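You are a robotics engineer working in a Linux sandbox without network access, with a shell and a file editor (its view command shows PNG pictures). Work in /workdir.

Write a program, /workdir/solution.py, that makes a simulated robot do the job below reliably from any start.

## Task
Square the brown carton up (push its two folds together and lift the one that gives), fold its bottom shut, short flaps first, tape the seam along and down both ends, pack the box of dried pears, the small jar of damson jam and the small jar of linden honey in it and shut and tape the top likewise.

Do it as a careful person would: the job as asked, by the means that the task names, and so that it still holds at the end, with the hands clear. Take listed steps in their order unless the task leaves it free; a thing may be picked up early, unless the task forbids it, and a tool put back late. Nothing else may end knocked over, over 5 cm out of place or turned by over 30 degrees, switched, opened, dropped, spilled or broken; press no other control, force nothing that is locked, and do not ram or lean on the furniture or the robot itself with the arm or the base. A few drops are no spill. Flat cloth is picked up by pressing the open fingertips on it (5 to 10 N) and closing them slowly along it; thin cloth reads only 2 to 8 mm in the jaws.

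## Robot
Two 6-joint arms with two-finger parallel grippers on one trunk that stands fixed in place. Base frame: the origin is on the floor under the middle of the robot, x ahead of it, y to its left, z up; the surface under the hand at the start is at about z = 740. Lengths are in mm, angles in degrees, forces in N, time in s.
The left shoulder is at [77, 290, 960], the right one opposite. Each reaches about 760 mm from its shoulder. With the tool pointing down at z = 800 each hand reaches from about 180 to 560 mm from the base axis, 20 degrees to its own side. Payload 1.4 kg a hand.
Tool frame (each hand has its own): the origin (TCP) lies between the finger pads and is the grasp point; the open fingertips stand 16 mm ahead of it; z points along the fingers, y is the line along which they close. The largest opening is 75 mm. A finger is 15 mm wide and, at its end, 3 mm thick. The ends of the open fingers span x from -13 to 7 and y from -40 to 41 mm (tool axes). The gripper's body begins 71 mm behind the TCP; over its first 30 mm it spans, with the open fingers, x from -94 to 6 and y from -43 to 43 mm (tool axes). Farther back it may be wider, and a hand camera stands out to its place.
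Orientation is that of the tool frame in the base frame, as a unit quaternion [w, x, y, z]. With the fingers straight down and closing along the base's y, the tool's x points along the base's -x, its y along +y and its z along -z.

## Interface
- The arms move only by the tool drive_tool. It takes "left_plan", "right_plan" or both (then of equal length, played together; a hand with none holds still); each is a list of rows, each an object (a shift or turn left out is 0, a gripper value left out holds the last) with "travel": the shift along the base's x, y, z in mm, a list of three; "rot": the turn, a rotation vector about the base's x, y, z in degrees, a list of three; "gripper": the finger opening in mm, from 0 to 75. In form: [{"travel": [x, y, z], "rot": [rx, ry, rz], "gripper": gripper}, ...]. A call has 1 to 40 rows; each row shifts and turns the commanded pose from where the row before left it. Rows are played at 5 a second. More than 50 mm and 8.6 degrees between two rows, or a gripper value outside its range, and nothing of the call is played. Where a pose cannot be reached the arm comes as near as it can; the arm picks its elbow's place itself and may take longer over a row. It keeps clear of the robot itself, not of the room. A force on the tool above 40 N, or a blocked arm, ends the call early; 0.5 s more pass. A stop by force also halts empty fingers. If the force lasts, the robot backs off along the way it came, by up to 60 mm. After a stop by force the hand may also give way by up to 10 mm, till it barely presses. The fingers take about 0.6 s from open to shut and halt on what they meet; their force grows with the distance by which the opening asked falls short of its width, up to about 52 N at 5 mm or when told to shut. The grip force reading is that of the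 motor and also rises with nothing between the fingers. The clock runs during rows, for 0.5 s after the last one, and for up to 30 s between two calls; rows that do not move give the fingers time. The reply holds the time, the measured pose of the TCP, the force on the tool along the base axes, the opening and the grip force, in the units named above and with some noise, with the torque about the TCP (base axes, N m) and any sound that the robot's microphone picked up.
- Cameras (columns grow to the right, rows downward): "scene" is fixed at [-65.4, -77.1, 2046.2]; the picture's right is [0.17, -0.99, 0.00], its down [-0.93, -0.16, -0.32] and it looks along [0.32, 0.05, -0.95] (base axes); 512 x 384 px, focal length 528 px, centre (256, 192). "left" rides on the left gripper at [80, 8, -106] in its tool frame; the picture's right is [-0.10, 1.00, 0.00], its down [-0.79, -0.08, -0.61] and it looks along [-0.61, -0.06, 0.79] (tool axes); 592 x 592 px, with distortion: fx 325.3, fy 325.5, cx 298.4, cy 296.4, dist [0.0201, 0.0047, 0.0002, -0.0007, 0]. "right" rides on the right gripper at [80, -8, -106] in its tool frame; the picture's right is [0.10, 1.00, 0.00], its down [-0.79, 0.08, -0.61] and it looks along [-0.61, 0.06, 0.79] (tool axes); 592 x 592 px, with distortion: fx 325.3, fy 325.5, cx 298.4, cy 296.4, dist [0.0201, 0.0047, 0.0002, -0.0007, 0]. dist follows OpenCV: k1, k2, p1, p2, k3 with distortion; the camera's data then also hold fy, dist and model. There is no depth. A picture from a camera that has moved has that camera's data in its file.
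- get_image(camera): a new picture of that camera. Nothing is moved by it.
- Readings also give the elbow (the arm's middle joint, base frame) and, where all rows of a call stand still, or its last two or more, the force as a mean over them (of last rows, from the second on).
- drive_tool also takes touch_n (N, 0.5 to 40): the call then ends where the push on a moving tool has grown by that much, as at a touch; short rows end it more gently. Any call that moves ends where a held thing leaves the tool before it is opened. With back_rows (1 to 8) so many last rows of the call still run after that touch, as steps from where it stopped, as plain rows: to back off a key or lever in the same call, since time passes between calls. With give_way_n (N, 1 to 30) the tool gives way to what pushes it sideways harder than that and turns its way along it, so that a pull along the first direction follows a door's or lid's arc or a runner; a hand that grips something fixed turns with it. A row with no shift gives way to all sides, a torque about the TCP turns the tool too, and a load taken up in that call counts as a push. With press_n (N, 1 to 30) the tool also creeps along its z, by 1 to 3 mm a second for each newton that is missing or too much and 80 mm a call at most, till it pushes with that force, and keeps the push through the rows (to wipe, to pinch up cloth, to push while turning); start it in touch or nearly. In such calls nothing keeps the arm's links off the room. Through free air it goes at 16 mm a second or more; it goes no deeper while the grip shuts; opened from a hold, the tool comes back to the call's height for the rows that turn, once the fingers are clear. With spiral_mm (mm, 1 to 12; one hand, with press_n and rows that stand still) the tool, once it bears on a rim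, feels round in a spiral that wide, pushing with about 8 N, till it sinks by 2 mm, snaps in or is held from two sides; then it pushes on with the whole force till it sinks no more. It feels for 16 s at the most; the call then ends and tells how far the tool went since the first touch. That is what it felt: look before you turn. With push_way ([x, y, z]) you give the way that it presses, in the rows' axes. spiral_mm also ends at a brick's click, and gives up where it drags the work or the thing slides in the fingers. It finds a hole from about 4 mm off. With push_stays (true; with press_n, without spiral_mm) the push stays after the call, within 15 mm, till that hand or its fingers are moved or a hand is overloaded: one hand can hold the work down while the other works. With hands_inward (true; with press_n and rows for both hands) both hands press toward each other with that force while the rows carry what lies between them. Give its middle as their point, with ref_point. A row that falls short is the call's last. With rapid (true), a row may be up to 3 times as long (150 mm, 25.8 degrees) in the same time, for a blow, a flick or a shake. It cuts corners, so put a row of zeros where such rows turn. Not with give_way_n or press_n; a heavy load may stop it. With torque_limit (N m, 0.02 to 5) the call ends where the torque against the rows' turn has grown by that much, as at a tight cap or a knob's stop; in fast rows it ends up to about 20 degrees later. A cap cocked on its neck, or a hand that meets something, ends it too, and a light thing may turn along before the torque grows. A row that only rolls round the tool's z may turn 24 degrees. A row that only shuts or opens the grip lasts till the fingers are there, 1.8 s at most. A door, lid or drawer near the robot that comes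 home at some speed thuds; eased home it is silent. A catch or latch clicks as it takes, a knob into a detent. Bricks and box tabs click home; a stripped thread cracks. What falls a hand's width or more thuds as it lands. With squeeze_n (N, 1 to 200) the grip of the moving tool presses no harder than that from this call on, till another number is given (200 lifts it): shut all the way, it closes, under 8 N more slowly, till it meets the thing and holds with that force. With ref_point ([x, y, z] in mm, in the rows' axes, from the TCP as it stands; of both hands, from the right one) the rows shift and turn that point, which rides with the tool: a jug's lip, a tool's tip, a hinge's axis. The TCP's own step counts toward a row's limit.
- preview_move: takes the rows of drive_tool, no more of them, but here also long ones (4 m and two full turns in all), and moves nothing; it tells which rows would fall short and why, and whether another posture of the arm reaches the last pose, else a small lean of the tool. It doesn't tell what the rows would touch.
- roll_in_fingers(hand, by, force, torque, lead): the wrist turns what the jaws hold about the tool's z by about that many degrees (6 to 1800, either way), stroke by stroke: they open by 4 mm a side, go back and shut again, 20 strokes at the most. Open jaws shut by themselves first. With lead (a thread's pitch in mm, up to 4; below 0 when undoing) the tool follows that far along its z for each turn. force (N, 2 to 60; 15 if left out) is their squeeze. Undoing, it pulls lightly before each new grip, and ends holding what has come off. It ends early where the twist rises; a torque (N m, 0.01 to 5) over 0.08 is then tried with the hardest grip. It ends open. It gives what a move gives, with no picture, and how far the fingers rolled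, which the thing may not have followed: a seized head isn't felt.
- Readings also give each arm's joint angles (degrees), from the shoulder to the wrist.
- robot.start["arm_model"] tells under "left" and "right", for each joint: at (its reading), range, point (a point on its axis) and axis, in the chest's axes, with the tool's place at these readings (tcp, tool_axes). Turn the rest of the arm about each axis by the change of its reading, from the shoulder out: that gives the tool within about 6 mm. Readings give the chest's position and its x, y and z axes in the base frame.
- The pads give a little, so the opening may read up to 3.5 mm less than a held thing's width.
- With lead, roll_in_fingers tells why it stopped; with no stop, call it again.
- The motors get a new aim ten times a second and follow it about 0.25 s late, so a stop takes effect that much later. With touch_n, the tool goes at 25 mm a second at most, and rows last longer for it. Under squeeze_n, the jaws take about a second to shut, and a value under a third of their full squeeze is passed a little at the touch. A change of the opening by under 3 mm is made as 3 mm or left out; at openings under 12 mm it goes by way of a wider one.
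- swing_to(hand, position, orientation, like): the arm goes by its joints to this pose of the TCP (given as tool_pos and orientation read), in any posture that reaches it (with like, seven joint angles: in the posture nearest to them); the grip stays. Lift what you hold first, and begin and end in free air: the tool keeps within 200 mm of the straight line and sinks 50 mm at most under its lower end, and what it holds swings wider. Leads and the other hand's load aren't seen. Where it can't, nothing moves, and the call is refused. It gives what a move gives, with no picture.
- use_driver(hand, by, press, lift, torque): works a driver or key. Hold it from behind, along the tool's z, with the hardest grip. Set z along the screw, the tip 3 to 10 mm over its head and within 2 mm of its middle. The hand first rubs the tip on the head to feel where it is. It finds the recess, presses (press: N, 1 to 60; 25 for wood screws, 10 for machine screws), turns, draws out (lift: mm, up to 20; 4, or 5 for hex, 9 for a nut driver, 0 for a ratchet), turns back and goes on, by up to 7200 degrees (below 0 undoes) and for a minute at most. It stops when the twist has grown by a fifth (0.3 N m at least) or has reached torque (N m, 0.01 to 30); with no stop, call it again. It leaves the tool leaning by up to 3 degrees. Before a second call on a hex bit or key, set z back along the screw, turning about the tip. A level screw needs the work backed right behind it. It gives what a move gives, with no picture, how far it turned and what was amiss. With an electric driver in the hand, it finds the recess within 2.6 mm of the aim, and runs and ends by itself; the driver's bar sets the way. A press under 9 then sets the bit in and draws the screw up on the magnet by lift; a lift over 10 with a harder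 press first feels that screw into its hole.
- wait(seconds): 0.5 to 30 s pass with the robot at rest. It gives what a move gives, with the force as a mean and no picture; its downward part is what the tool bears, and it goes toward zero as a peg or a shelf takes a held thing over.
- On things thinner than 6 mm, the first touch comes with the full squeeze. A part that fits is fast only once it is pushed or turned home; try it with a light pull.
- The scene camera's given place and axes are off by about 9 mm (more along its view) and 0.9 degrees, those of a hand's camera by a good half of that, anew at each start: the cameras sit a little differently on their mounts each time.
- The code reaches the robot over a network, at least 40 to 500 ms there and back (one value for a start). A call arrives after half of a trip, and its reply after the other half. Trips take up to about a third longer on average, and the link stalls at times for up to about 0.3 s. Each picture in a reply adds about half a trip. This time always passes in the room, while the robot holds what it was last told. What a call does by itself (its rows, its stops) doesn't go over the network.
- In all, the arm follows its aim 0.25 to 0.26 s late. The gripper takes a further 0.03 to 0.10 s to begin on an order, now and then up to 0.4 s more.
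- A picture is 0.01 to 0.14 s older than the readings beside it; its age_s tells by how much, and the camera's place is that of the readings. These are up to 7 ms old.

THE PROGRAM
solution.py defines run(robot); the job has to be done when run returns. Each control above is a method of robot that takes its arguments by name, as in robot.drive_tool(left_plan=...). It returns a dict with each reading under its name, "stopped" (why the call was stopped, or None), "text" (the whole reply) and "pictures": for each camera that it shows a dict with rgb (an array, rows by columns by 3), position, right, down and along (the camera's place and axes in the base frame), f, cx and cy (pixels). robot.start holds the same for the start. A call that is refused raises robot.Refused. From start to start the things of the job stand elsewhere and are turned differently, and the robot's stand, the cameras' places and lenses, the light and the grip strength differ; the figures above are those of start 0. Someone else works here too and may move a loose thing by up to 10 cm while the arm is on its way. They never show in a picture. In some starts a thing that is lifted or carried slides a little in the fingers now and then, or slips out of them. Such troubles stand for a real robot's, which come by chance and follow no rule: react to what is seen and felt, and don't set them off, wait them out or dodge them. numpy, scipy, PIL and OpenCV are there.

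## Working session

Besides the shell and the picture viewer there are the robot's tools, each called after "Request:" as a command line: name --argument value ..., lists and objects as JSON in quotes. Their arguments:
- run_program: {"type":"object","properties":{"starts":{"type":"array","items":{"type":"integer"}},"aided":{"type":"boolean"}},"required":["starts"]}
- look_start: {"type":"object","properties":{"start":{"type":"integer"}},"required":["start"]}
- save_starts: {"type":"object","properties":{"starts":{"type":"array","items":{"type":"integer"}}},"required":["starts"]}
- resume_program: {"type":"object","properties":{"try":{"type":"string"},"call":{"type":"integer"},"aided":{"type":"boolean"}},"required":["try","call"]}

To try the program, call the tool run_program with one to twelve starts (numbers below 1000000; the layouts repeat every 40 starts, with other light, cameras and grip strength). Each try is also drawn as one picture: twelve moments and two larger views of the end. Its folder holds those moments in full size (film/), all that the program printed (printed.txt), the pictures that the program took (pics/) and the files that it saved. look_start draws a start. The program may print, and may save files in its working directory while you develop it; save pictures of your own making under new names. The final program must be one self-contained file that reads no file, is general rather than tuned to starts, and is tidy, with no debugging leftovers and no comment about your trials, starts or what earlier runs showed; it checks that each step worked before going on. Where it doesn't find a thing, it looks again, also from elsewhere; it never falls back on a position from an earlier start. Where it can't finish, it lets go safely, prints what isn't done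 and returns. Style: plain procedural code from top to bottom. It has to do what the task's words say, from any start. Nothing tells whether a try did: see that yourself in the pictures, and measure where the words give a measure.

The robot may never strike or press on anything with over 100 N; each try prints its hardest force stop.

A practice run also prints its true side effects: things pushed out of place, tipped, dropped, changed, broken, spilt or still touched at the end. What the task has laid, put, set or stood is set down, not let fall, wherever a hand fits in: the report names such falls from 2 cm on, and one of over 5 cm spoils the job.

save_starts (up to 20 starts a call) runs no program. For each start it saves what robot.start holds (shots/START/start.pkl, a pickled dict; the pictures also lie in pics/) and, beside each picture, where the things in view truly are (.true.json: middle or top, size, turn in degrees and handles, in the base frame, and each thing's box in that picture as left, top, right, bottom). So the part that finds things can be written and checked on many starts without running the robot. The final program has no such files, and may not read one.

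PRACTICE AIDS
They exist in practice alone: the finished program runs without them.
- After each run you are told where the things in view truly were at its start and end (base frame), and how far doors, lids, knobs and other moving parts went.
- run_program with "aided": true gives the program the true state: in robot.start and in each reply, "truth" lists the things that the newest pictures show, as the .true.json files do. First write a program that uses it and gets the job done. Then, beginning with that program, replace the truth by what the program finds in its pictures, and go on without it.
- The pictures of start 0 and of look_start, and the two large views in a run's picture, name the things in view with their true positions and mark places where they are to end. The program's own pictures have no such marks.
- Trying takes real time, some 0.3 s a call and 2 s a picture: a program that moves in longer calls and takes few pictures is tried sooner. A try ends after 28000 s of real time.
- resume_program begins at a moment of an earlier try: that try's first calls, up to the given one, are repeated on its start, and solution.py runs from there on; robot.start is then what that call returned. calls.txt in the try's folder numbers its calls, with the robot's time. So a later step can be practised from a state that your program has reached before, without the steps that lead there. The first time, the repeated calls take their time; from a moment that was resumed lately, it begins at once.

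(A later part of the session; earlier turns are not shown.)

View /workdir/tmp/m.png

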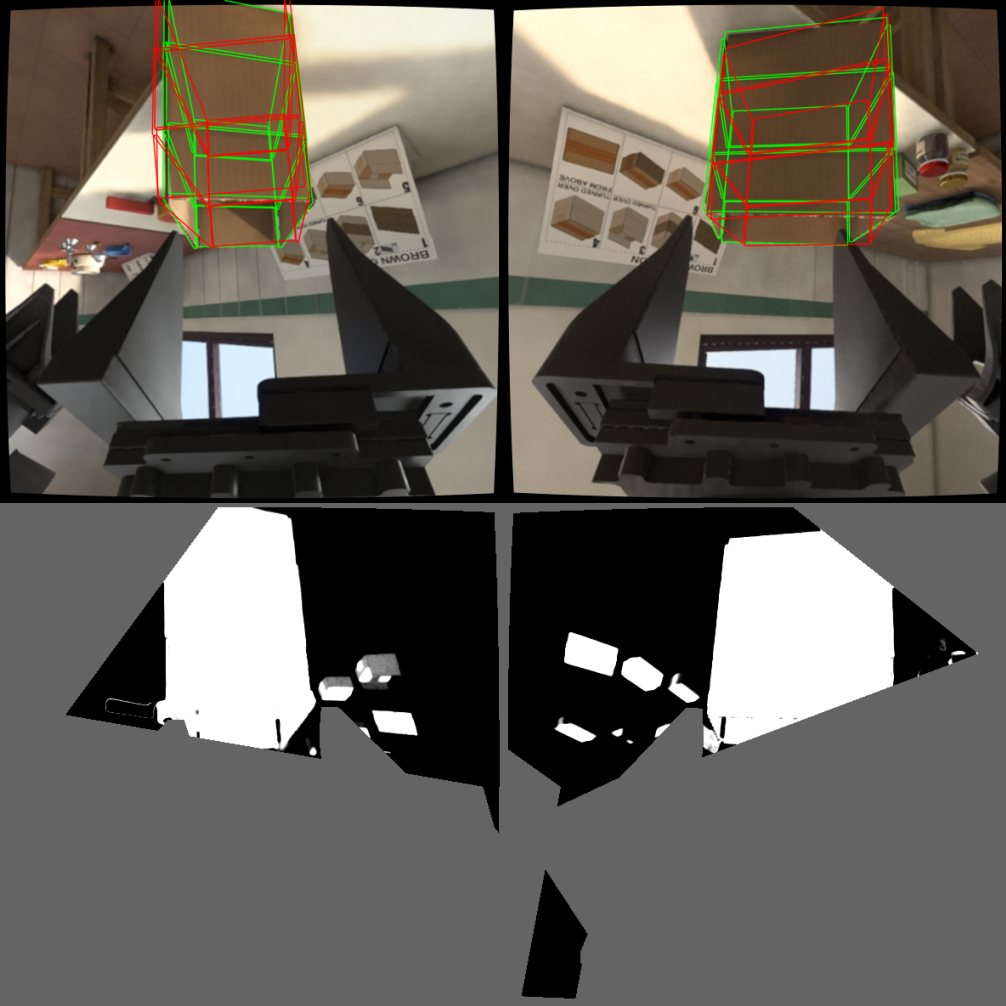

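```bash
cd /workdir && wc -l dev/*.py && cat dev/a.py
```

```text
  317 dev/a.py
  122 dev/b.py
  237 dev/c.py
  411 dev/d.py
   88 dev/dbg.py
   32 dev/dry.py
  142 dev/e.py
   40 dev/geo.py
   64 dev/kin.py
  143 dev/move.py
   10 dev/x.py
   25 dev/x0.py
   14 dev/x1.py
   17 dev/x2.py
   16 dev/x_sq.py
 1678 total
"""Square up a flat carton, shut and tape its bottom, pack three things in it, shut and tape its top."""
import itertools
import re

import cv2
import numpy as np
from scipy.optimize import least_squares
from scipy.spatial.transform import Rotation

X, Y, UP = np.eye(3)
TABLE = 740.0
SIDE = {"left": 1.0, "right": -1.0}
TIP = 16 * UP                                        # the fingertips, in tool axes
JOINT_LOW = np.array([-148.0, -88, 33, -88, 2, -118])
JOINT_HIGH = np.array([173.0, 118, 175, 88, 178, 118])
LAG = np.array([0.36, 0.5, 0.5, 0.87, 0.82, 0.78])   # degrees by which friction holds an unloaded motor back
PLAY = np.array([0.19, 0.03, 0, 0.03, 0.1, 0.09])    # degrees by which a joint trails its motor
SOFT = np.array([0.72, 0.72, 0.72, 5.7, 5.7, 5.7])   # degrees that a motor gives for each N m
SAG = np.array([0.05, 0.05, 0.05, 0.38, 0.54, 0.3])  # degrees that a joint bends behind its motor for each N m
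ARM = {hand: {"zero": np.zeros(6), "shift": np.zeros(3), "mount": np.zeros(6), "bias": np.zeros(6),
              "way": np.zeros(6), "load": (0, np.zeros(3))} for hand in SIDE}


class Trouble(Exception):
    """A step did not work."""


# ---------------------------------------------------------------- geometry

def vec(*values):
    return np.array(values, float)


def length(v):
    return float(np.linalg.norm(v))


def unit(v):
    return np.asarray(v, float) / length(v)


def wrap(angle, period=360):
    return (angle + period / 2) % period - period / 2


def bearing(v):
    return float(np.degrees(np.arctan2(v[1], v[0])))


def twist(degrees):
    """The rotation matrix of a rotation vector."""
    return cv2.Rodrigues(np.radians(degrees))[0]


def turn(axis, degrees):
    return twist(unit(axis) * degrees)


def turn_between(start, end):
    return Rotation.from_matrix(end @ start.T).as_rotvec(degrees=True)


def tool(heading, dip, roll=0):
    """Tool axes whose fingers point along a heading and dip below the level; without roll the camera is below."""
    return turn(UP, heading) @ turn(Y, dip) @ turn(X, roll) @ turn(Y, 90)


def frame(z, x):
    """Tool axes with z as given and x as near as possible to the given x."""
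    z = unit(z)
    x = unit(x - z * (x @ z))
    return np.column_stack([x, np.cross(z, x), z])


def block(xs, ys, zs):
    return np.array(list(itertools.product(xs, ys, zs)), float)


def drum(radius, low, high):
    return np.array([(radius * np.cos(a), radius * np.sin(a), z) for a in np.arange(20) * np.pi / 10 for z in (low, high)])


# ---------------------------------------------------------------- the arms

FINGER = [np.vstack([block((-7, 7), (0, 3), (16,)), block((-55, 7), (0, 16), (-35,))]),
          np.vstack([block((-55, 7), (0, 16), (-35,)), block((-95, 7), (0, 30), (-60, -50))])]
BODY = block((-94, 6), (-43, 43), (-85, -60))
MOTOR = drum(34, -200, -85) - 44 * X
BOOM = np.vstack([block((0,), (-10, 10), (-130, -115)), block((70, 100), (-22, 22), (-127, -97))])


def placed(solids, p, R):
    return [solid @ R.T + p for solid in solids]


def gripper_solids(opening):
    return [(part + opening / 2 * Y) * vec(1, side, 1) for part in FINGER for side in (1, -1)] + [BODY]


HAND = np.unique(np.vstack([(solid[:, None] + solid).reshape(-1, 3) / 2 for solid in gripper_solids(50) + [BOOM]] + [MOTOR]), axis=0)


def joints_for(hand, p, R):
    """Joint angles for a tool pose; the elbow's falls below its range where the pose is too far."""
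    s = SIDE[hand]
    w = p - R @ vec(44, 0, 166.25) - vec(60, 300 * s, 960)
    local = turn(UP, -bearing(w)) @ R
    yaw = np.degrees(np.arcsin(np.clip(local[1, 2], -1, 1)))
    pitch = np.arctan2(-local[2, 2], local[0, 2])
    r = np.hypot(w[0], w[1]) - 20 - 74 * np.cos(pitch)
    h = w[2] + 74 * np.sin(pitch)
    d = np.hypot(r, h)
    elbow = np.arccos(np.clip((d * d - 264 ** 2 - 252.24 ** 2) / (2 * 264 * 252.24), -1, 1))
    q2 = 90 - np.degrees(np.arctan2(h, r) + np.arctan2(252.24 * np.sin(elbow), 264 + 252.24 * np.cos(elbow)))
    q3 = np.degrees(elbow) + 13.76
    y = turn(UP, -yaw) @ turn(Y, -np.degrees(pitch)) @ local[:, 1]
    return vec(-s * bearing(w), q2, q3 - max(0.0, d - 516.24), np.degrees(pitch) - q2 - q3 + 90, 90 + s * yaw,
               -s * bearing(y[1:]))


def links(hand, q):
    """At these joint angles: a point on each joint's axis and the TCP, the joints' axes, the tool's axes."""
    s = SIDE[hand]
    base = turn(UP, -s * q[0])
    upper = base @ turn(Y, q[1])
    fore = upper @ turn(Y, q[2] - 90)
    wrist = fore @ turn(Y, q[3])
    R = wrist @ tool(s * (q[4] - 90), 0, -s * q[5])
    points = np.cumsum([vec(60, 300 * s, 960), 20 * base @ X, 264 * upper @ UP, fore @ vec(245, 0, 60), 74 * wrist @ X,
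                        60 * R @ UP, R @ vec(44, 0, 106.25)], axis=0)
    return points, np.array([-s * UP, base @ Y, base @ Y, base @ Y, s * wrist @ UP, -s * R @ UP]), R


def pose_for(hand, q):
    points, _, R = links(hand, q)
    return points[-1], R


def give(hand, q, w=None):
    """Under weight, load and push: how far each joint lies off its motor, each motor off its command, and its lag."""
    points, axes, R = links(hand, q)
    weight, middle = ARM[hand]["load"]

    def torque(point, force):
        return np.cross(axes, point - points[:6]) @ force / 1000

    own = sum(torque((points[i] + points[i + 1]) / 2, -n * UP) * (np.arange(6) <= i)
              for i, n in enumerate((0, 13, 9, 6, 4, 5)))
    outer = torque(points[-1] + R @ middle, -weight * UP)
    if w:
        outer = outer + torque(points[-1] + R @ w["spot"], -w["push"])
    slack = vec(0, 0.29, 0, 0, 0, 0) * np.tanh(own + outer)
    return ARM[hand]["zero"] + SAG * (own + outer) + slack, SOFT * outer + 0.03 * own, LAG + 0.09 * np.abs(own + outer)


def true_pose(hand, q):
    p, R = pose_for(hand, q)
    return p + ARM[hand]["shift"], R


def joints(hand, w):
    return joints_for(hand, w["p"] - ARM[hand]["shift"], w["R"])


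def margin(hand, *waypoints):
    """How many degrees the joints stay within their ranges; 2 mm between hand and trunk count as a degree."""
    q = np.array([joints(hand, w) for w in waypoints]) - ARM[hand]["zero"]
    x, y, z = np.vstack([HAND @ w["R"].T + w["p"] for w in waypoints]).T
    chest = np.hypot((x - 155).clip(0), (np.abs(z - 867) - 28).clip(0)).min() - 14
    shoulder = np.sqrt((x - 60) ** 2 + (np.abs(y) - 300) ** 2 + (z - 990).clip(0) ** 2).min() - 70
    return min((q - JOINT_LOW).min(), (JOINT_HIGH - q).min(), chest / 2, shoulder / 2)


def note(reply):
    """Take in the readings of a reply."""
    for hand, arm in ARM.items():
        read = Rotation.from_quat(np.roll(reply[hand + "_orientation"], -1)).as_matrix()
        arm["read"] = (vec(*reply[hand + "_tool_pos"]), read)
        arm["motors"] = np.delete(vec(*reply[hand + "_joint angles"]), 2)
        arm["q"] = arm["motors"] + give(hand, arm["motors"], arm.get("goal"))[0] - PLAY * arm["way"]
        arm["p"], arm["R"] = true_pose(hand, arm["q"])
        arm["gap"] = reply[hand + "_opening"]
        arm["force"] = vec(*reply[hand + "_wrist_force"])


def where(hand, spot=TIP):
    return ARM[hand]["p"] + ARM[hand]["R"] @ spot


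def start_afresh(hand):
    """Go on from where the hand is, as the robot does after a stop."""
    arm = ARM[hand]
    arm.update(aim=arm["read"], goal=at(where(hand), arm["R"]), way=np.zeros(6))


def at(point, R, grip=None, push=(0, 0, 0), spot=TIP):
    """A waypoint: the tool's point `spot` is at `point` and exerts the force `push`."""
    spot = np.asarray(spot, float)
    return {"p": point - R @ spot, "R": R, "grip": grip, "push": np.asarray(push, float), "spot": spot}


def moved(w, shift=(0, 0, 0), grip=None, push=(0, 0, 0)):
    return dict(w, p=w["p"] + shift, grip=grip, push=np.asarray(push, float))


def between(a, b, t):
    spot = b["spot"]
    return at((1 - t) * (a["p"] + a["R"] @ spot) + t * (b["p"] + b["R"] @ spot),
              twist(t * turn_between(a["R"], b["R"])) @ a["R"], b["grip"], (1 - t) * a["push"] + t * b["push"], spot)


def swing(hand, w, start=None):
    """Waypoints that lead to w with all joints turning evenly."""
    a, b = joints(hand, start or ARM[hand]["goal"]), joints(hand, w)
    n = int(np.abs(b - a).max() / 15) + 1
    return [at(*true_pose(hand, a + (b - a) * i / n), w["grip"], spot=(0, 0, 0)) for i in range(1, n)] + [w]


def play(robot, aims):
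    """Drive through the commands (place, axes, opening) of one or both hands; gives the replies' text."""
    done, count, text = 0, len(next(iter(aims.values()))), ""
    while done < count:
        plans, sources = {hand: [] for hand in aims}, []
        while done < count:
            shifts = {hand: aims[hand][done][0] - ARM[hand]["aim"][0] for hand in aims}
            turns = {hand: turn_between(ARM[hand]["aim"][1], aims[hand][done][1]) for hand in aims}
            n = 1 + int(max(max(length(shifts[hand]) / 49, length(turns[hand]) / 8.5) for hand in aims))
            if len(sources) + n > 40:
                break
            for hand in aims:
                p, R, opening = aims[hand][done]
                row = {"travel": (shifts[hand] / n).tolist(), "rot": (turns[hand] / n).tolist()}
                plans[hand] += [row if opening is None else dict(row, gripper=float(opening))] * n
                ARM[hand]["aim"] = (p, R)
            sources += [done] * n
            done += 1
        reply = robot.drive_tool(**{hand + "_plan": rows for hand, rows in plans.items()})
        note(reply)
        text += reply["text"]
        stop = reply["stopped"] or "".join(line for line in reply["text"].splitlines() if "out of reach" in line)
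        if stop:
            let_go = re.search(r"row (\d+).*left the tool", stop)
            for hand in aims:
                start_afresh(hand)
            if not let_go:
                raise Trouble("a move was stopped (%s)" % stop)
            done = sources[min(int(let_go.group(1)), len(sources)) - 1]
    return text


def command(hand, q, w, way):
    """The pose to ask for so that the soft joints, turning this way, come to q."""
    bend, yielding, lag = give(hand, q, w)
    led = q - bend - yielding + (lag + PLAY) * way + ARM[hand]["bias"]
    return pose_for(hand, np.clip(led, JOINT_LOW + vec(1, 1, -12, 1, 1, 1), JOINT_HIGH - 1)) + (w["grip"],)


def rows_for(a, b, speed, spin):
    """How many rows a step takes; one that ends in a first touch is slow."""
    if b["push"].any() and not a["push"].any():
        speed = min(speed, 28)
    seconds = max(length(b["p"] - a["p"]) / speed, length(turn_between(a["R"], b["R"])) / spin)
    return int(5 * seconds + length(b["push"] - a["push"]) / 2.5 + 0.999) or 1


def go(robot, left=None, right=None, speed=150, spin=35, exact=False):
    """Play the waypoints of one or both hands. With `exact`, in free air, take out the error at the end."""
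    paths = {hand: [w] if isinstance(w, dict) else list(w) for hand, w in (("left", left), ("right", right)) if w}
    count = max(len(path) for path in paths.values()) + (2 if exact else 0)
    paths = {hand: [ARM[hand]["goal"]] + path + path[-1:] * (count - len(path)) for hand, path in paths.items()}
    aims, ways = {hand: [] for hand in paths}, {hand: ARM[hand]["way"] for hand in paths}
    last = {hand: joints(hand, path[0]) for hand, path in paths.items()}
    for k in range(count):
        n = max(rows_for(*path[k:k + 2], speed, spin) for path in paths.values())
        for (hand, path), i in itertools.product(paths.items(), range(n)):
            w = between(path[k], path[k + 1], (i + 1) / n)
            q = joints(hand, w)
            if margin(hand, w) < -5:
                raise Trouble("the %s hand cannot reach %s" % (hand, w["p"].round()))
            ways[hand] = np.clip(ways[hand] + (q - last[hand]) / 0.15, -1, 1)
            aims[hand].append(command(hand, q, w, ways[hand]))
            last[hand] = q
    state = {hand: {"goal": dict(path[-1], grip=None), "way": ways[hand]} for hand, path in paths.items()}
    for hand in paths:
        ARM[hand].update(state[hand])
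    text = play(robot, aims)
    for hand in paths:
        ARM[hand].update(state[hand])
    if exact:
        settle(robot, last)
    return text


def settle(robot, goals):
    """Lead on the joints that stopped short of their goals, and lead back those that ran past them."""
    for _ in range(3):
        aims = {}
        for hand, q in goals.items():
            arm = ARM[hand]
            goal, short = arm["goal"], np.clip(q - arm["q"], -1.5, 1.5)
            if length(goal["p"] + goal["R"] @ goal["spot"] - where(hand, goal["spot"])) > 2.5:
                back = (short * arm["way"] <= 0) & (np.abs(short) > 0.2)
                arm["way"] = np.where(back, 0.5 * np.sign(short), arm["way"])
                arm["bias"] = np.clip(arm["bias"] + np.where(back, 0.4, 0.7) * short, -1.5, 1.5)
                aims[hand] = [command(hand, q, goal, arm["way"])] * 3
        if aims:
            play(robot, aims)


def grip(robot, hand, opening, squeeze=200):
    """Move the fingers alone; gives the opening that they come to."""
    note(robot.drive_tool(**{hand + "_plan": [{"gripper": float(opening)}] * 4}, squeeze_n=squeeze))
    return ARM[hand]["gap"]


def pause(robot, seconds):
    note(robot.wait(seconds=seconds))
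```

```bash
cd /workdir && cat dev/b.py dev/c.py
```

```text
# ---------------------------------------------------------------- cameras

def arm_solids(hand, own):
    """The arm's parts as convex solids; to its own camera, only those ahead of it."""
    arm = ARM[hand]
    solids = placed(gripper_solids(arm["gap"]) + ([] if own else [MOTOR, BOOM]), arm["p"], arm["R"])
    if not own:
        points, cube = links(hand, arm["q"])[0] + arm["shift"], block((-40, 40), (-40, 40), (-40, 40))
        solids += [np.vstack([points[i] + cube, points[i + 1] + cube]) for i in (1, 2, 3)]
    return solids


def pixels(view, points):
    """Columns, rows and depths of points in a view."""
    local = (points - view["place"]) @ view["axes"]
    depth = local[..., 2]
    return view["centre"] + view["f"] * local[..., :2] / np.maximum(depth, 10)[..., None], depth


def outline(view, solids, corner=(0, 0), size=None):
    """The pixels that convex solids cover in a view, or in a part of it."""
    mask = np.zeros(size or view["rgb"].shape[:2], np.uint8)
    for solid in solids:
        spots, depth = pixels(view, solid)
        if depth.max() > 10:
            cv2.fillConvexPoly(mask, cv2.convexHull(np.int32((spots - corner) * 16)), 1, shift=4)
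    return mask


def camera_pose(shot):
    """Where a hand's camera truly was, given its place by the readings and the arm's state then."""
    hand, motors = shot["camera"], shot["motors"]
    p0, R0 = pose_for(hand, motors)
    p, R = true_pose(hand, motors + shot["bend"] + ARM[hand]["zero"])
    mount = ARM[hand]["mount"]
    return p + R @ (R0.T @ (shot["told"][0] - p0) + mount[:3]), R @ twist(mount[3:]) @ R0.T @ shot["told"][1]


def aim_view(view):
    """Set a view's true pose, and the pixels in it that the arms do not hide."""
    view["place"], view["axes"] = camera_pose(view) if view["camera"] in ARM else view["told"]
    hidden = outline(view, [solid for hand in ARM for solid in arm_solids(hand, hand == view["camera"])])
    view["open"] = (cv2.dilate(hidden, np.ones((13, 13), np.uint8)) == 0) & view["rgb"].any(axis=2)


def take(robot, camera):
    """A picture, freed of distortion, with its camera's data."""
    picture = robot.get_image(camera=camera)["pictures"][camera]
    f, centre, rgb = picture["f"], vec(picture["cx"], picture["cy"]), np.ascontiguousarray(picture["rgb"])
    if "dist" in picture:
        lens, plain = (vec((f, 0, centre[0]), (0, fy, centre[1]), (0, 0, 1)) for fy in (picture["fy"], f))
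        rgb = cv2.undistort(rgb, lens, vec(*picture["dist"]), None, plain)
    axes = Rotation.from_matrix(np.column_stack([picture[k] for k in ("right", "down", "along")])).as_matrix()
    view = {"camera": camera, "rgb": rgb, "f": f, "centre": centre, "told": (vec(*picture["position"]), axes)}
    if camera in ARM:
        arm = ARM[camera]
        view.update(motors=arm["motors"], bend=arm["q"] - arm["motors"] - arm["zero"])
    aim_view(view)
    return view


def matches(views):
    """Pairs of sight lines, in their cameras' axes, that show the same detail in two views."""
    sift, found, pairs = cv2.SIFT_create(1500, contrastThreshold=0.02), [], []
    for view in views:
        mask = cv2.erode(np.uint8(view["open"]), np.ones((25, 25), np.uint8))
        keys, traits = sift.detectAndCompute(cv2.cvtColor(view["rgb"], cv2.COLOR_RGB2GRAY), mask)
        spots = (vec(*[key.pt for key in keys]).reshape(-1, 2) - view["centre"]) / view["f"]
        found.append((spots, np.sqrt(traits / traits.sum(1, keepdims=True)) if keys else None))
    for i, j in itertools.combinations(range(len(views)), 2):
        if min(len(found[i][0]), len(found[j][0])) < 12:
            continue
        apart = 1 - found[i][1] @ found[j][1].T
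        best, two = apart.argmin(1), np.partition(apart, 1, axis=1)
        good = (two[:, 0] < 0.56 * two[:, 1]) & (apart.argmin(0)[best] == np.arange(len(best)))
        u, v = found[i][0][good], found[j][0][best[good]]
        agree = cv2.findEssentialMat(u, v, np.eye(3), cv2.RANSAC, 0.999, 0.003)[1] if len(u) >= 12 else None
        if agree is not None and np.count_nonzero(agree) >= 12:
            kept = np.flatnonzero(agree)
            pairs += [(i, j, unit([*u[k], 1]), unit([*v[k], 1])) for k in kept[::1 + len(kept) // 60]]
    return [np.array(column) for column in zip(*pairs)]


def set_errors(errors):
    """Put in each arm's joint zeros, shift and camera mount; a hand that points down ahead reads nearly true."""
    ahead = vec(-10, 20, 85, 75, 90, -10)
    for hand, own in zip(ARM, errors.reshape(2, 15)):
        ARM[hand].update(zero=own[:6], mount=own[9:])
        ARM[hand]["shift"] = own[6:9] + pose_for(hand, ahead)[0] - pose_for(hand, ahead + give(hand, ahead)[0])[0]


def calibrate(views, pairs, touches=()):
    """Find the arms' errors that make paired sight lines meet, and put touching fingertips on the table.

    Gives the points where the lines meet, or None if they do not."""
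    if not pairs or len(pairs[0]) < 200:
        return None
    first, second, u0, v0 = pairs
    usual = np.tile([0.2, 0.2, 0.2, 3, 3, 3, 2.5, 2.5, 2.5, 3.5, 3.5, 3.5, 0.35, 0.35, 0.35], 2)

    def lines(x):
        set_errors(x * usual)
        places, axes = (np.array(column) for column in zip(*map(camera_pose, views)))
        u, v = np.einsum("nij,nj->ni", axes[first], u0), np.einsum("nij,nj->ni", axes[second], v0)
        base, normal = places[second] - places[first], np.cross(u, v)
        miss = 325 * (normal * base).sum(1) / np.sqrt((np.cross(base, u) ** 2 + np.cross(base, v) ** 2).sum(1))
        spread = (normal ** 2).sum(1)
        return miss, spread, places[first] + u * ((np.cross(base, v) * normal).sum(1) / spread)[:, None]

    def costs(x, blur):
        miss = lines(x)[0] / blur
        tips = [true_pose(hand, q + ARM[hand]["zero"]) for hand, q in touches]
        heights = [(p + R @ TIP)[2] - TABLE for p, R in tips]
        return np.r_[np.sign(miss) * np.sqrt(np.log1p(miss ** 2) * 600 / len(miss)), 1.5 * np.array(heights), x]

    x = np.zeros(30)
    for blur in (10, 3, 1):
        x = least_squares(costs, x, args=(blur,), max_nfev=12).x
    miss, spread, points = lines(x)
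    return points[(np.abs(miss) < 1) & (spread > 0.04)] if np.median(np.abs(miss)) < 0.7 else None


# ---------------------------------------------------------------- finding things

BOARD = 3.7
LID = [drum(22.5, 60, 72)]
PEARS = [block((-50, 50), (-22.5, 22.5), (0, 60))]
GOODS = {"box of dried pears": ("green", PEARS), "jar of damson jam": ("red", LID), "jar of linden honey": ("yellow", LID)}
GUN = [block((-153, -23), (-29, -7), (14, 44)), drum(38, 53, 54) + vec(38, 7.5, 0)]  # its red handle and hub
ROOM = {"white": {}, "clear": TABLE + 130}


def ramp(value, low, high):
    return np.clip((value - low) / (high - low), 0, 1)


def hues(view):
    """For each pixel: red against green, green against blue, and brightness, as logarithms."""
    level = np.log(cv2.GaussianBlur(np.float32(view["rgb"]), (0, 0), 0.8) + 8)
    return np.dstack([level[..., 0] - level[..., 1], level[..., 1] - level[..., 2], level[..., 1]])


def sample(view, image, points):
    """An image's values at the pixels of some points, and which of these the view shows."""
    spots, depth = pixels(view, points)
    rows, columns = view["open"].shape
    c, r = np.int32(spots[..., 0].clip(0, columns - 1) + 0.5), np.int32(spots[..., 1].clip(0, rows - 1) + 0.5)
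    return image[r, c], view["open"][r, c] & (depth > 30) & (c % (columns - 1) > 0) & (r % (rows - 1) > 0)


def table_grid(z):
    x, y = np.mgrid[140:800:4.0, -800:560:4.0]
    return np.dstack([x, y, np.full_like(x, z)])


def balance(views):
    """Note the hue that the bare table has in each camera."""
    for camera in {view["camera"] for view in views}:
        samples = [sample(view, hues(view), table_grid(TABLE)[55:110, 80:280]) for view in views if view["camera"] == camera]
        seen = np.vstack([values[shown & (values[..., 2] < 5.5)] for values, shown in samples])
        seen = seen[np.argsort(seen[:, 0] + seen[:, 1])]
        ROOM["white"][camera] = np.median(seen[len(seen) // 8:len(seen) * 3 // 8], axis=0)


def tint(view, colour):
    """How surely each pixel has a colour, from 0 to 1."""
    a, b, light = np.moveaxis(hues(view) - ROOM["white"][view["camera"]], 2, 0)
    if colour == "card":
        return ramp(a + b, 0.14, 0.28) * ramp(a, 0.03, 0.09) * ramp(a - b, 0.35, 0.2)
    if colour == "tape":
        return ramp(a + b, 0.65, 0.85) * ramp(a, 0.2, 0.3) * ramp(a - b, 0.3, 0.1)
    if colour == "green":
        return ramp(b - a, 0.15, 0.3) * ramp(-a - 0.15 * b, -0.02, 0.03)
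    if colour == "red":
        return ramp(a - b, 0.15, 0.45)
    if colour == "yellow":
        return ramp(b - 2 * a, 0.1, 0.25) * ramp(b, 0.2, 0.4) * ramp(a + 0.15 * b, -0.02, 0.03)
    return ramp(np.hypot(a, b), 0.22, 0.14) * ramp(light, -1.0, -0.7)


def plan_view(views, colour, z):
    """A map of the level z: above 0 where the views agree that it has the colour, below 0 where they deny it."""
    grid, votes, count = table_grid(z), 0, 0.5
    for view in views:
        values, shown = sample(view, tint(view, colour), grid)
        votes, count = votes + shown * (2 * values - 1), count + shown
    return np.float32(votes / count)


def on_table(solids, pose):
    return placed(solids, vec(pose[0], pose[1], TABLE), turn(UP, pose[2]))


def spot_of(pose, offset=(0, 0, 0)):
    """A point given in the axes of a thing that lies at a pose (x, y, turn) on the table."""
    return vec(pose[0], pose[1], TABLE) + turn(UP, pose[2]) @ offset


def search(views, colour, solids, turns, allowed):
    """The rough pose on the table where these solids of a colour fit best; `allowed` picks among places."""
    votes = plan_view(views, colour, TABLE + max(solid[:, 2].max() for solid in solids) - 4)
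    grid, best = table_grid(TABLE), []
    for angle in turns:
        stamp = np.zeros((121, 121), np.float32)
        for solid in placed(solids, 0, turn(UP, angle)):
            cv2.fillConvexPoly(stamp, cv2.convexHull(np.int32(solid[:, 1::-1] * 4 + 960)), 1, shift=4)
        ring = cv2.dilate(stamp, np.ones((15, 15))) - cv2.dilate(stamp, np.ones((7, 7)))
        score = cv2.filter2D(votes, -1, stamp / stamp.sum()) - cv2.filter2D(votes.clip(0), -1, ring / ring.sum())
        score[~allowed(grid)] = -9
        best.append((score.max(), *grid.reshape(-1, 3)[score.argmax(), :2], angle))
    return vec(*max(best)[1:])


def fit(views, colour, shape, guess, steps):
    """Vary a shape's numbers until its outline covers a colour best; gives them and the share of it with that colour."""
    x, steps, crops = vec(*guess), vec(*steps), []
    reach = (np.vstack(shape(x))[:, None] + block((-50, 50), (-50, 50), (-10, 30))).reshape(-1, 3)
    for view in views:
        c, r, width, height = cv2.boundingRect(outline(view, [reach]))
        if width > 10 and height > 10:
            sure, shown = (np.float32(image[r:r + height, c:c + width]) for image in (tint(view, colour), view["open"]))
            around = cv2.blur(sure * shown, (25, 25)) / (cv2.blur(shown, (25, 25)) + 1e-3)
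            crops.append((view, (c, r), np.dstack([(sure - 0.15 - 0.7 * around) * shown, sure * shown, shown])))

    def cover(x):
        solids, total = shape(x), np.zeros(3)
        for view, corner, layers in crops:
            mask = outline(view, solids, corner, layers.shape[:2])
            total += np.array(cv2.mean(layers, mask)[:3]) * cv2.countNonZero(mask)
        return total

    ways = [sign * way for way in np.diag(steps) if way.any() for sign in (1, -1)]
    ways += [a + b for a, b in itertools.combinations(ways[:8], 2) if (a + b).any()]
    best = cover(x)
    for scale in (1, 0.4, 0.12):
        for _ in range(12):
            before = best[0]
            for way in ways:
                trial = cover(x + scale * way)
                if trial[0] > best[0]:
                    x, best = x + scale * way, trial
            if best[0] == before:
                break
    return x, best[1] / (best[2] + 30)


def carton_solids(corner=90, upper=(0, 0, 0, 0), lower=(0, 0, 0, 0)):
    """The carton's walls and flaps round its middle, x along the seam and z through the tube.

    `corner` is the angle between the walls; the flaps' angles go round from the long one at -y."""
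    lean = 70 * turn(UP, corner) @ X
    corners, solids = [-100 * X - lean, 100 * X - lean, 100 * X + lean, -100 * X + lean], []
    for i in range(4):
        a, b, half = corners[i], corners[(i + 1) % 4], (50.5, 46.5)[i % 2]
        along = unit(b - a)
        out = vec(along[1], -along[0], 0)
        solids.append(a + block((0, length(b - a)), (0, BOARD), (-half, half)) @ [along, out, UP])
        for end, angle in ((UP, np.radians(upper[i])), (-UP, np.radians(lower[i]))):
            axes = [along, out * np.cos(angle) + end * np.sin(angle), end * np.cos(angle) - out * np.sin(angle)]
            solids.append(a + half * end + block((2, length(b - a) - 2), (0, BOARD), (0, 70)) @ axes)
    return solids


def lying_solids(corner):
    """The open tube on a long wall, round the middle of that wall's underside."""
    R = turn(X, 90)
    return placed(carton_solids(corner), R @ turn(UP, corner) @ X * 70 + BOARD * UP, R)


FLAT = placed(lying_solids(2), -70 * X, np.eye(3))


def near(point, distance):
    return lambda grid: np.hypot(grid[..., 0] - point[0], grid[..., 1] - point[1]) < distance


def inside_table(points, rim):
    x, y = points[..., 0], points[..., 1]
    return (x > ROOM["near"] + rim) & (y > ROOM["right"] + rim) & (y < ROOM["left"] - rim)


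def against_table(view):
    """The view without the pixels that look past the table, as the floor may be as brown as the card."""
    sights = np.dstack([(np.indices(view["open"].shape[::-1]).T - view["centre"]) / view["f"], view["open"] * 0 + 1]) @ view["axes"].T
    ends = view["place"] + sights * (TABLE - view["place"][2]) / sights[..., 2:].clip(-9, -0.05)
    return dict(view, open=view["open"] & inside_table(ends, 4))


def find_flat(views):
    """The pose of the flat carton; its x leads from the end with the short wall on top to that with the long one."""
    views = [against_table(view) for view in views]
    guess = search(views, "card", FLAT, range(0, 180, 5), lambda grid: inside_table(grid, 30))
    pose, share = fit(views, "card", lambda x: on_table(FLAT, x), guess, (6, 6, 2))
    if share < 0.8:
        return None
    slits = []
    for end in (-1, 1):
        strip = block(30 * end + np.arange(-12, 13), np.r_[-110:-55:4, 58:112:4], (11,))
        light = [sample(view, hues(view)[..., 2], on_table([strip], pose)[0].reshape(25, -1, 3)) for view in views]
        slits.append(np.hstack([(values - values.mean(0))[:, shown.all(0)] for values, shown in light] + [np.zeros((25, 1))]).mean(1).min())
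    return vec(pose[0], pose[1], wrap(pose[2] + (0 if slits[0] < slits[1] else 180)))


def find_gun(views):
    guess = search(views, "red", GUN, range(0, 360, 6), lambda grid: inside_table(grid, 40))
    pose, share = fit(views, "red", lambda x: on_table(GUN, x), guess, (5, 5, 3))
    return vec(pose[0], pose[1], wrap(pose[2])) if share > 0.6 else None


def find_good(views, name, allowed=None):
    """The pose of one of the things to be packed, anywhere on the table unless `allowed` says where."""
    colour, solids = GOODS[name]

    def anywhere(grid):
        on_gun = near(spot_of(ROOM["gun"], 30 * X), 80)(grid) | near(spot_of(ROOM["gun"], -90 * X), 80)(grid)
        return inside_table(grid, 0) & ~on_gun & (allowed(grid) if allowed else True)

    turns = range(0, 180, 10) if solids is PEARS else (0,)
    guess = search(views, colour, solids, turns, anywhere)
    pose, share = fit(views, colour, lambda x: on_table(solids, x), guess, (5, 5, 5 if solids is PEARS else 0))
    return pose if share > 0.5 else None


def find_edges(views, points):
    """Note the table's near and side edges, and how far ahead the foot of what stands at its back begins."""
    bare, grid = plan_view(views, "table", TABLE) > 0, table_grid(TABLE)
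    first = max([0, *np.flatnonzero(bare[:70, 75:275].mean(1) < 0.12) + 1])
    ROOM["near"] = grid[first, 0, 0]
    beyond = grid[0, bare[first:].sum(0) < 8, 1]
    ROOM["left"], ROOM["right"] = min([*beyond[beyond > 250], 500.0]), max([*beyond[beyond < -450], -800.0])
    x, y, z = points.T
    tall = (x > 480) & (np.abs(y + 100) < 400) & (z > TABLE + 90) & (z < TABLE + 280)
    ROOM["back"] = np.percentile((x - 0.65 * (z - TABLE))[tall], 10) if tall.sum() > 10 else 700.0


def find_lying(views, guess, corner):
    """The pose of the tube that lies on a long wall, and the angle between its walls."""
    views = [against_table(view) for view in views]
    fits = [fit(views, "card", lambda x: on_table(lying_solids(x[3]), x), (*guess, start), (8, 8, 3, 6)) for start in corner]
    x, share = max(fits, key=lambda found: found[1])
    return (x[:3], x[3]) if share > 0.8 else None


def standing_solids(flaps, upright, corner=90):
    """The carton on its shut bottom, or bottom up on the edges of its open top flaps."""
    return placed(carton_solids(corner, flaps, (90 * upright,) * 4), (54.2 if upright else 120.5) * UP, np.eye(3))


def find_standing(views, guess, flaps, upright):
    """The pose of the standing carton, the angle between its walls, and the angles of its upper flaps."""
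    def shape(x):
        return on_table(standing_solids(x[4:].clip(-40, 90), upright, x[3]), x)

    views = [against_table(view) for view in views]
    x, share = fit(views, "card", shape, (*guess, 90, *flaps), (12, 12, 5, 0, 0, 0, 0, 0))
    x, share = fit(views, "card", shape, x, (3, 3, 2, 0 if upright else 3, 10, 10, 10, 10))
    return (x[:3], x[3], x[4:]) if share > 0.8 else None
```

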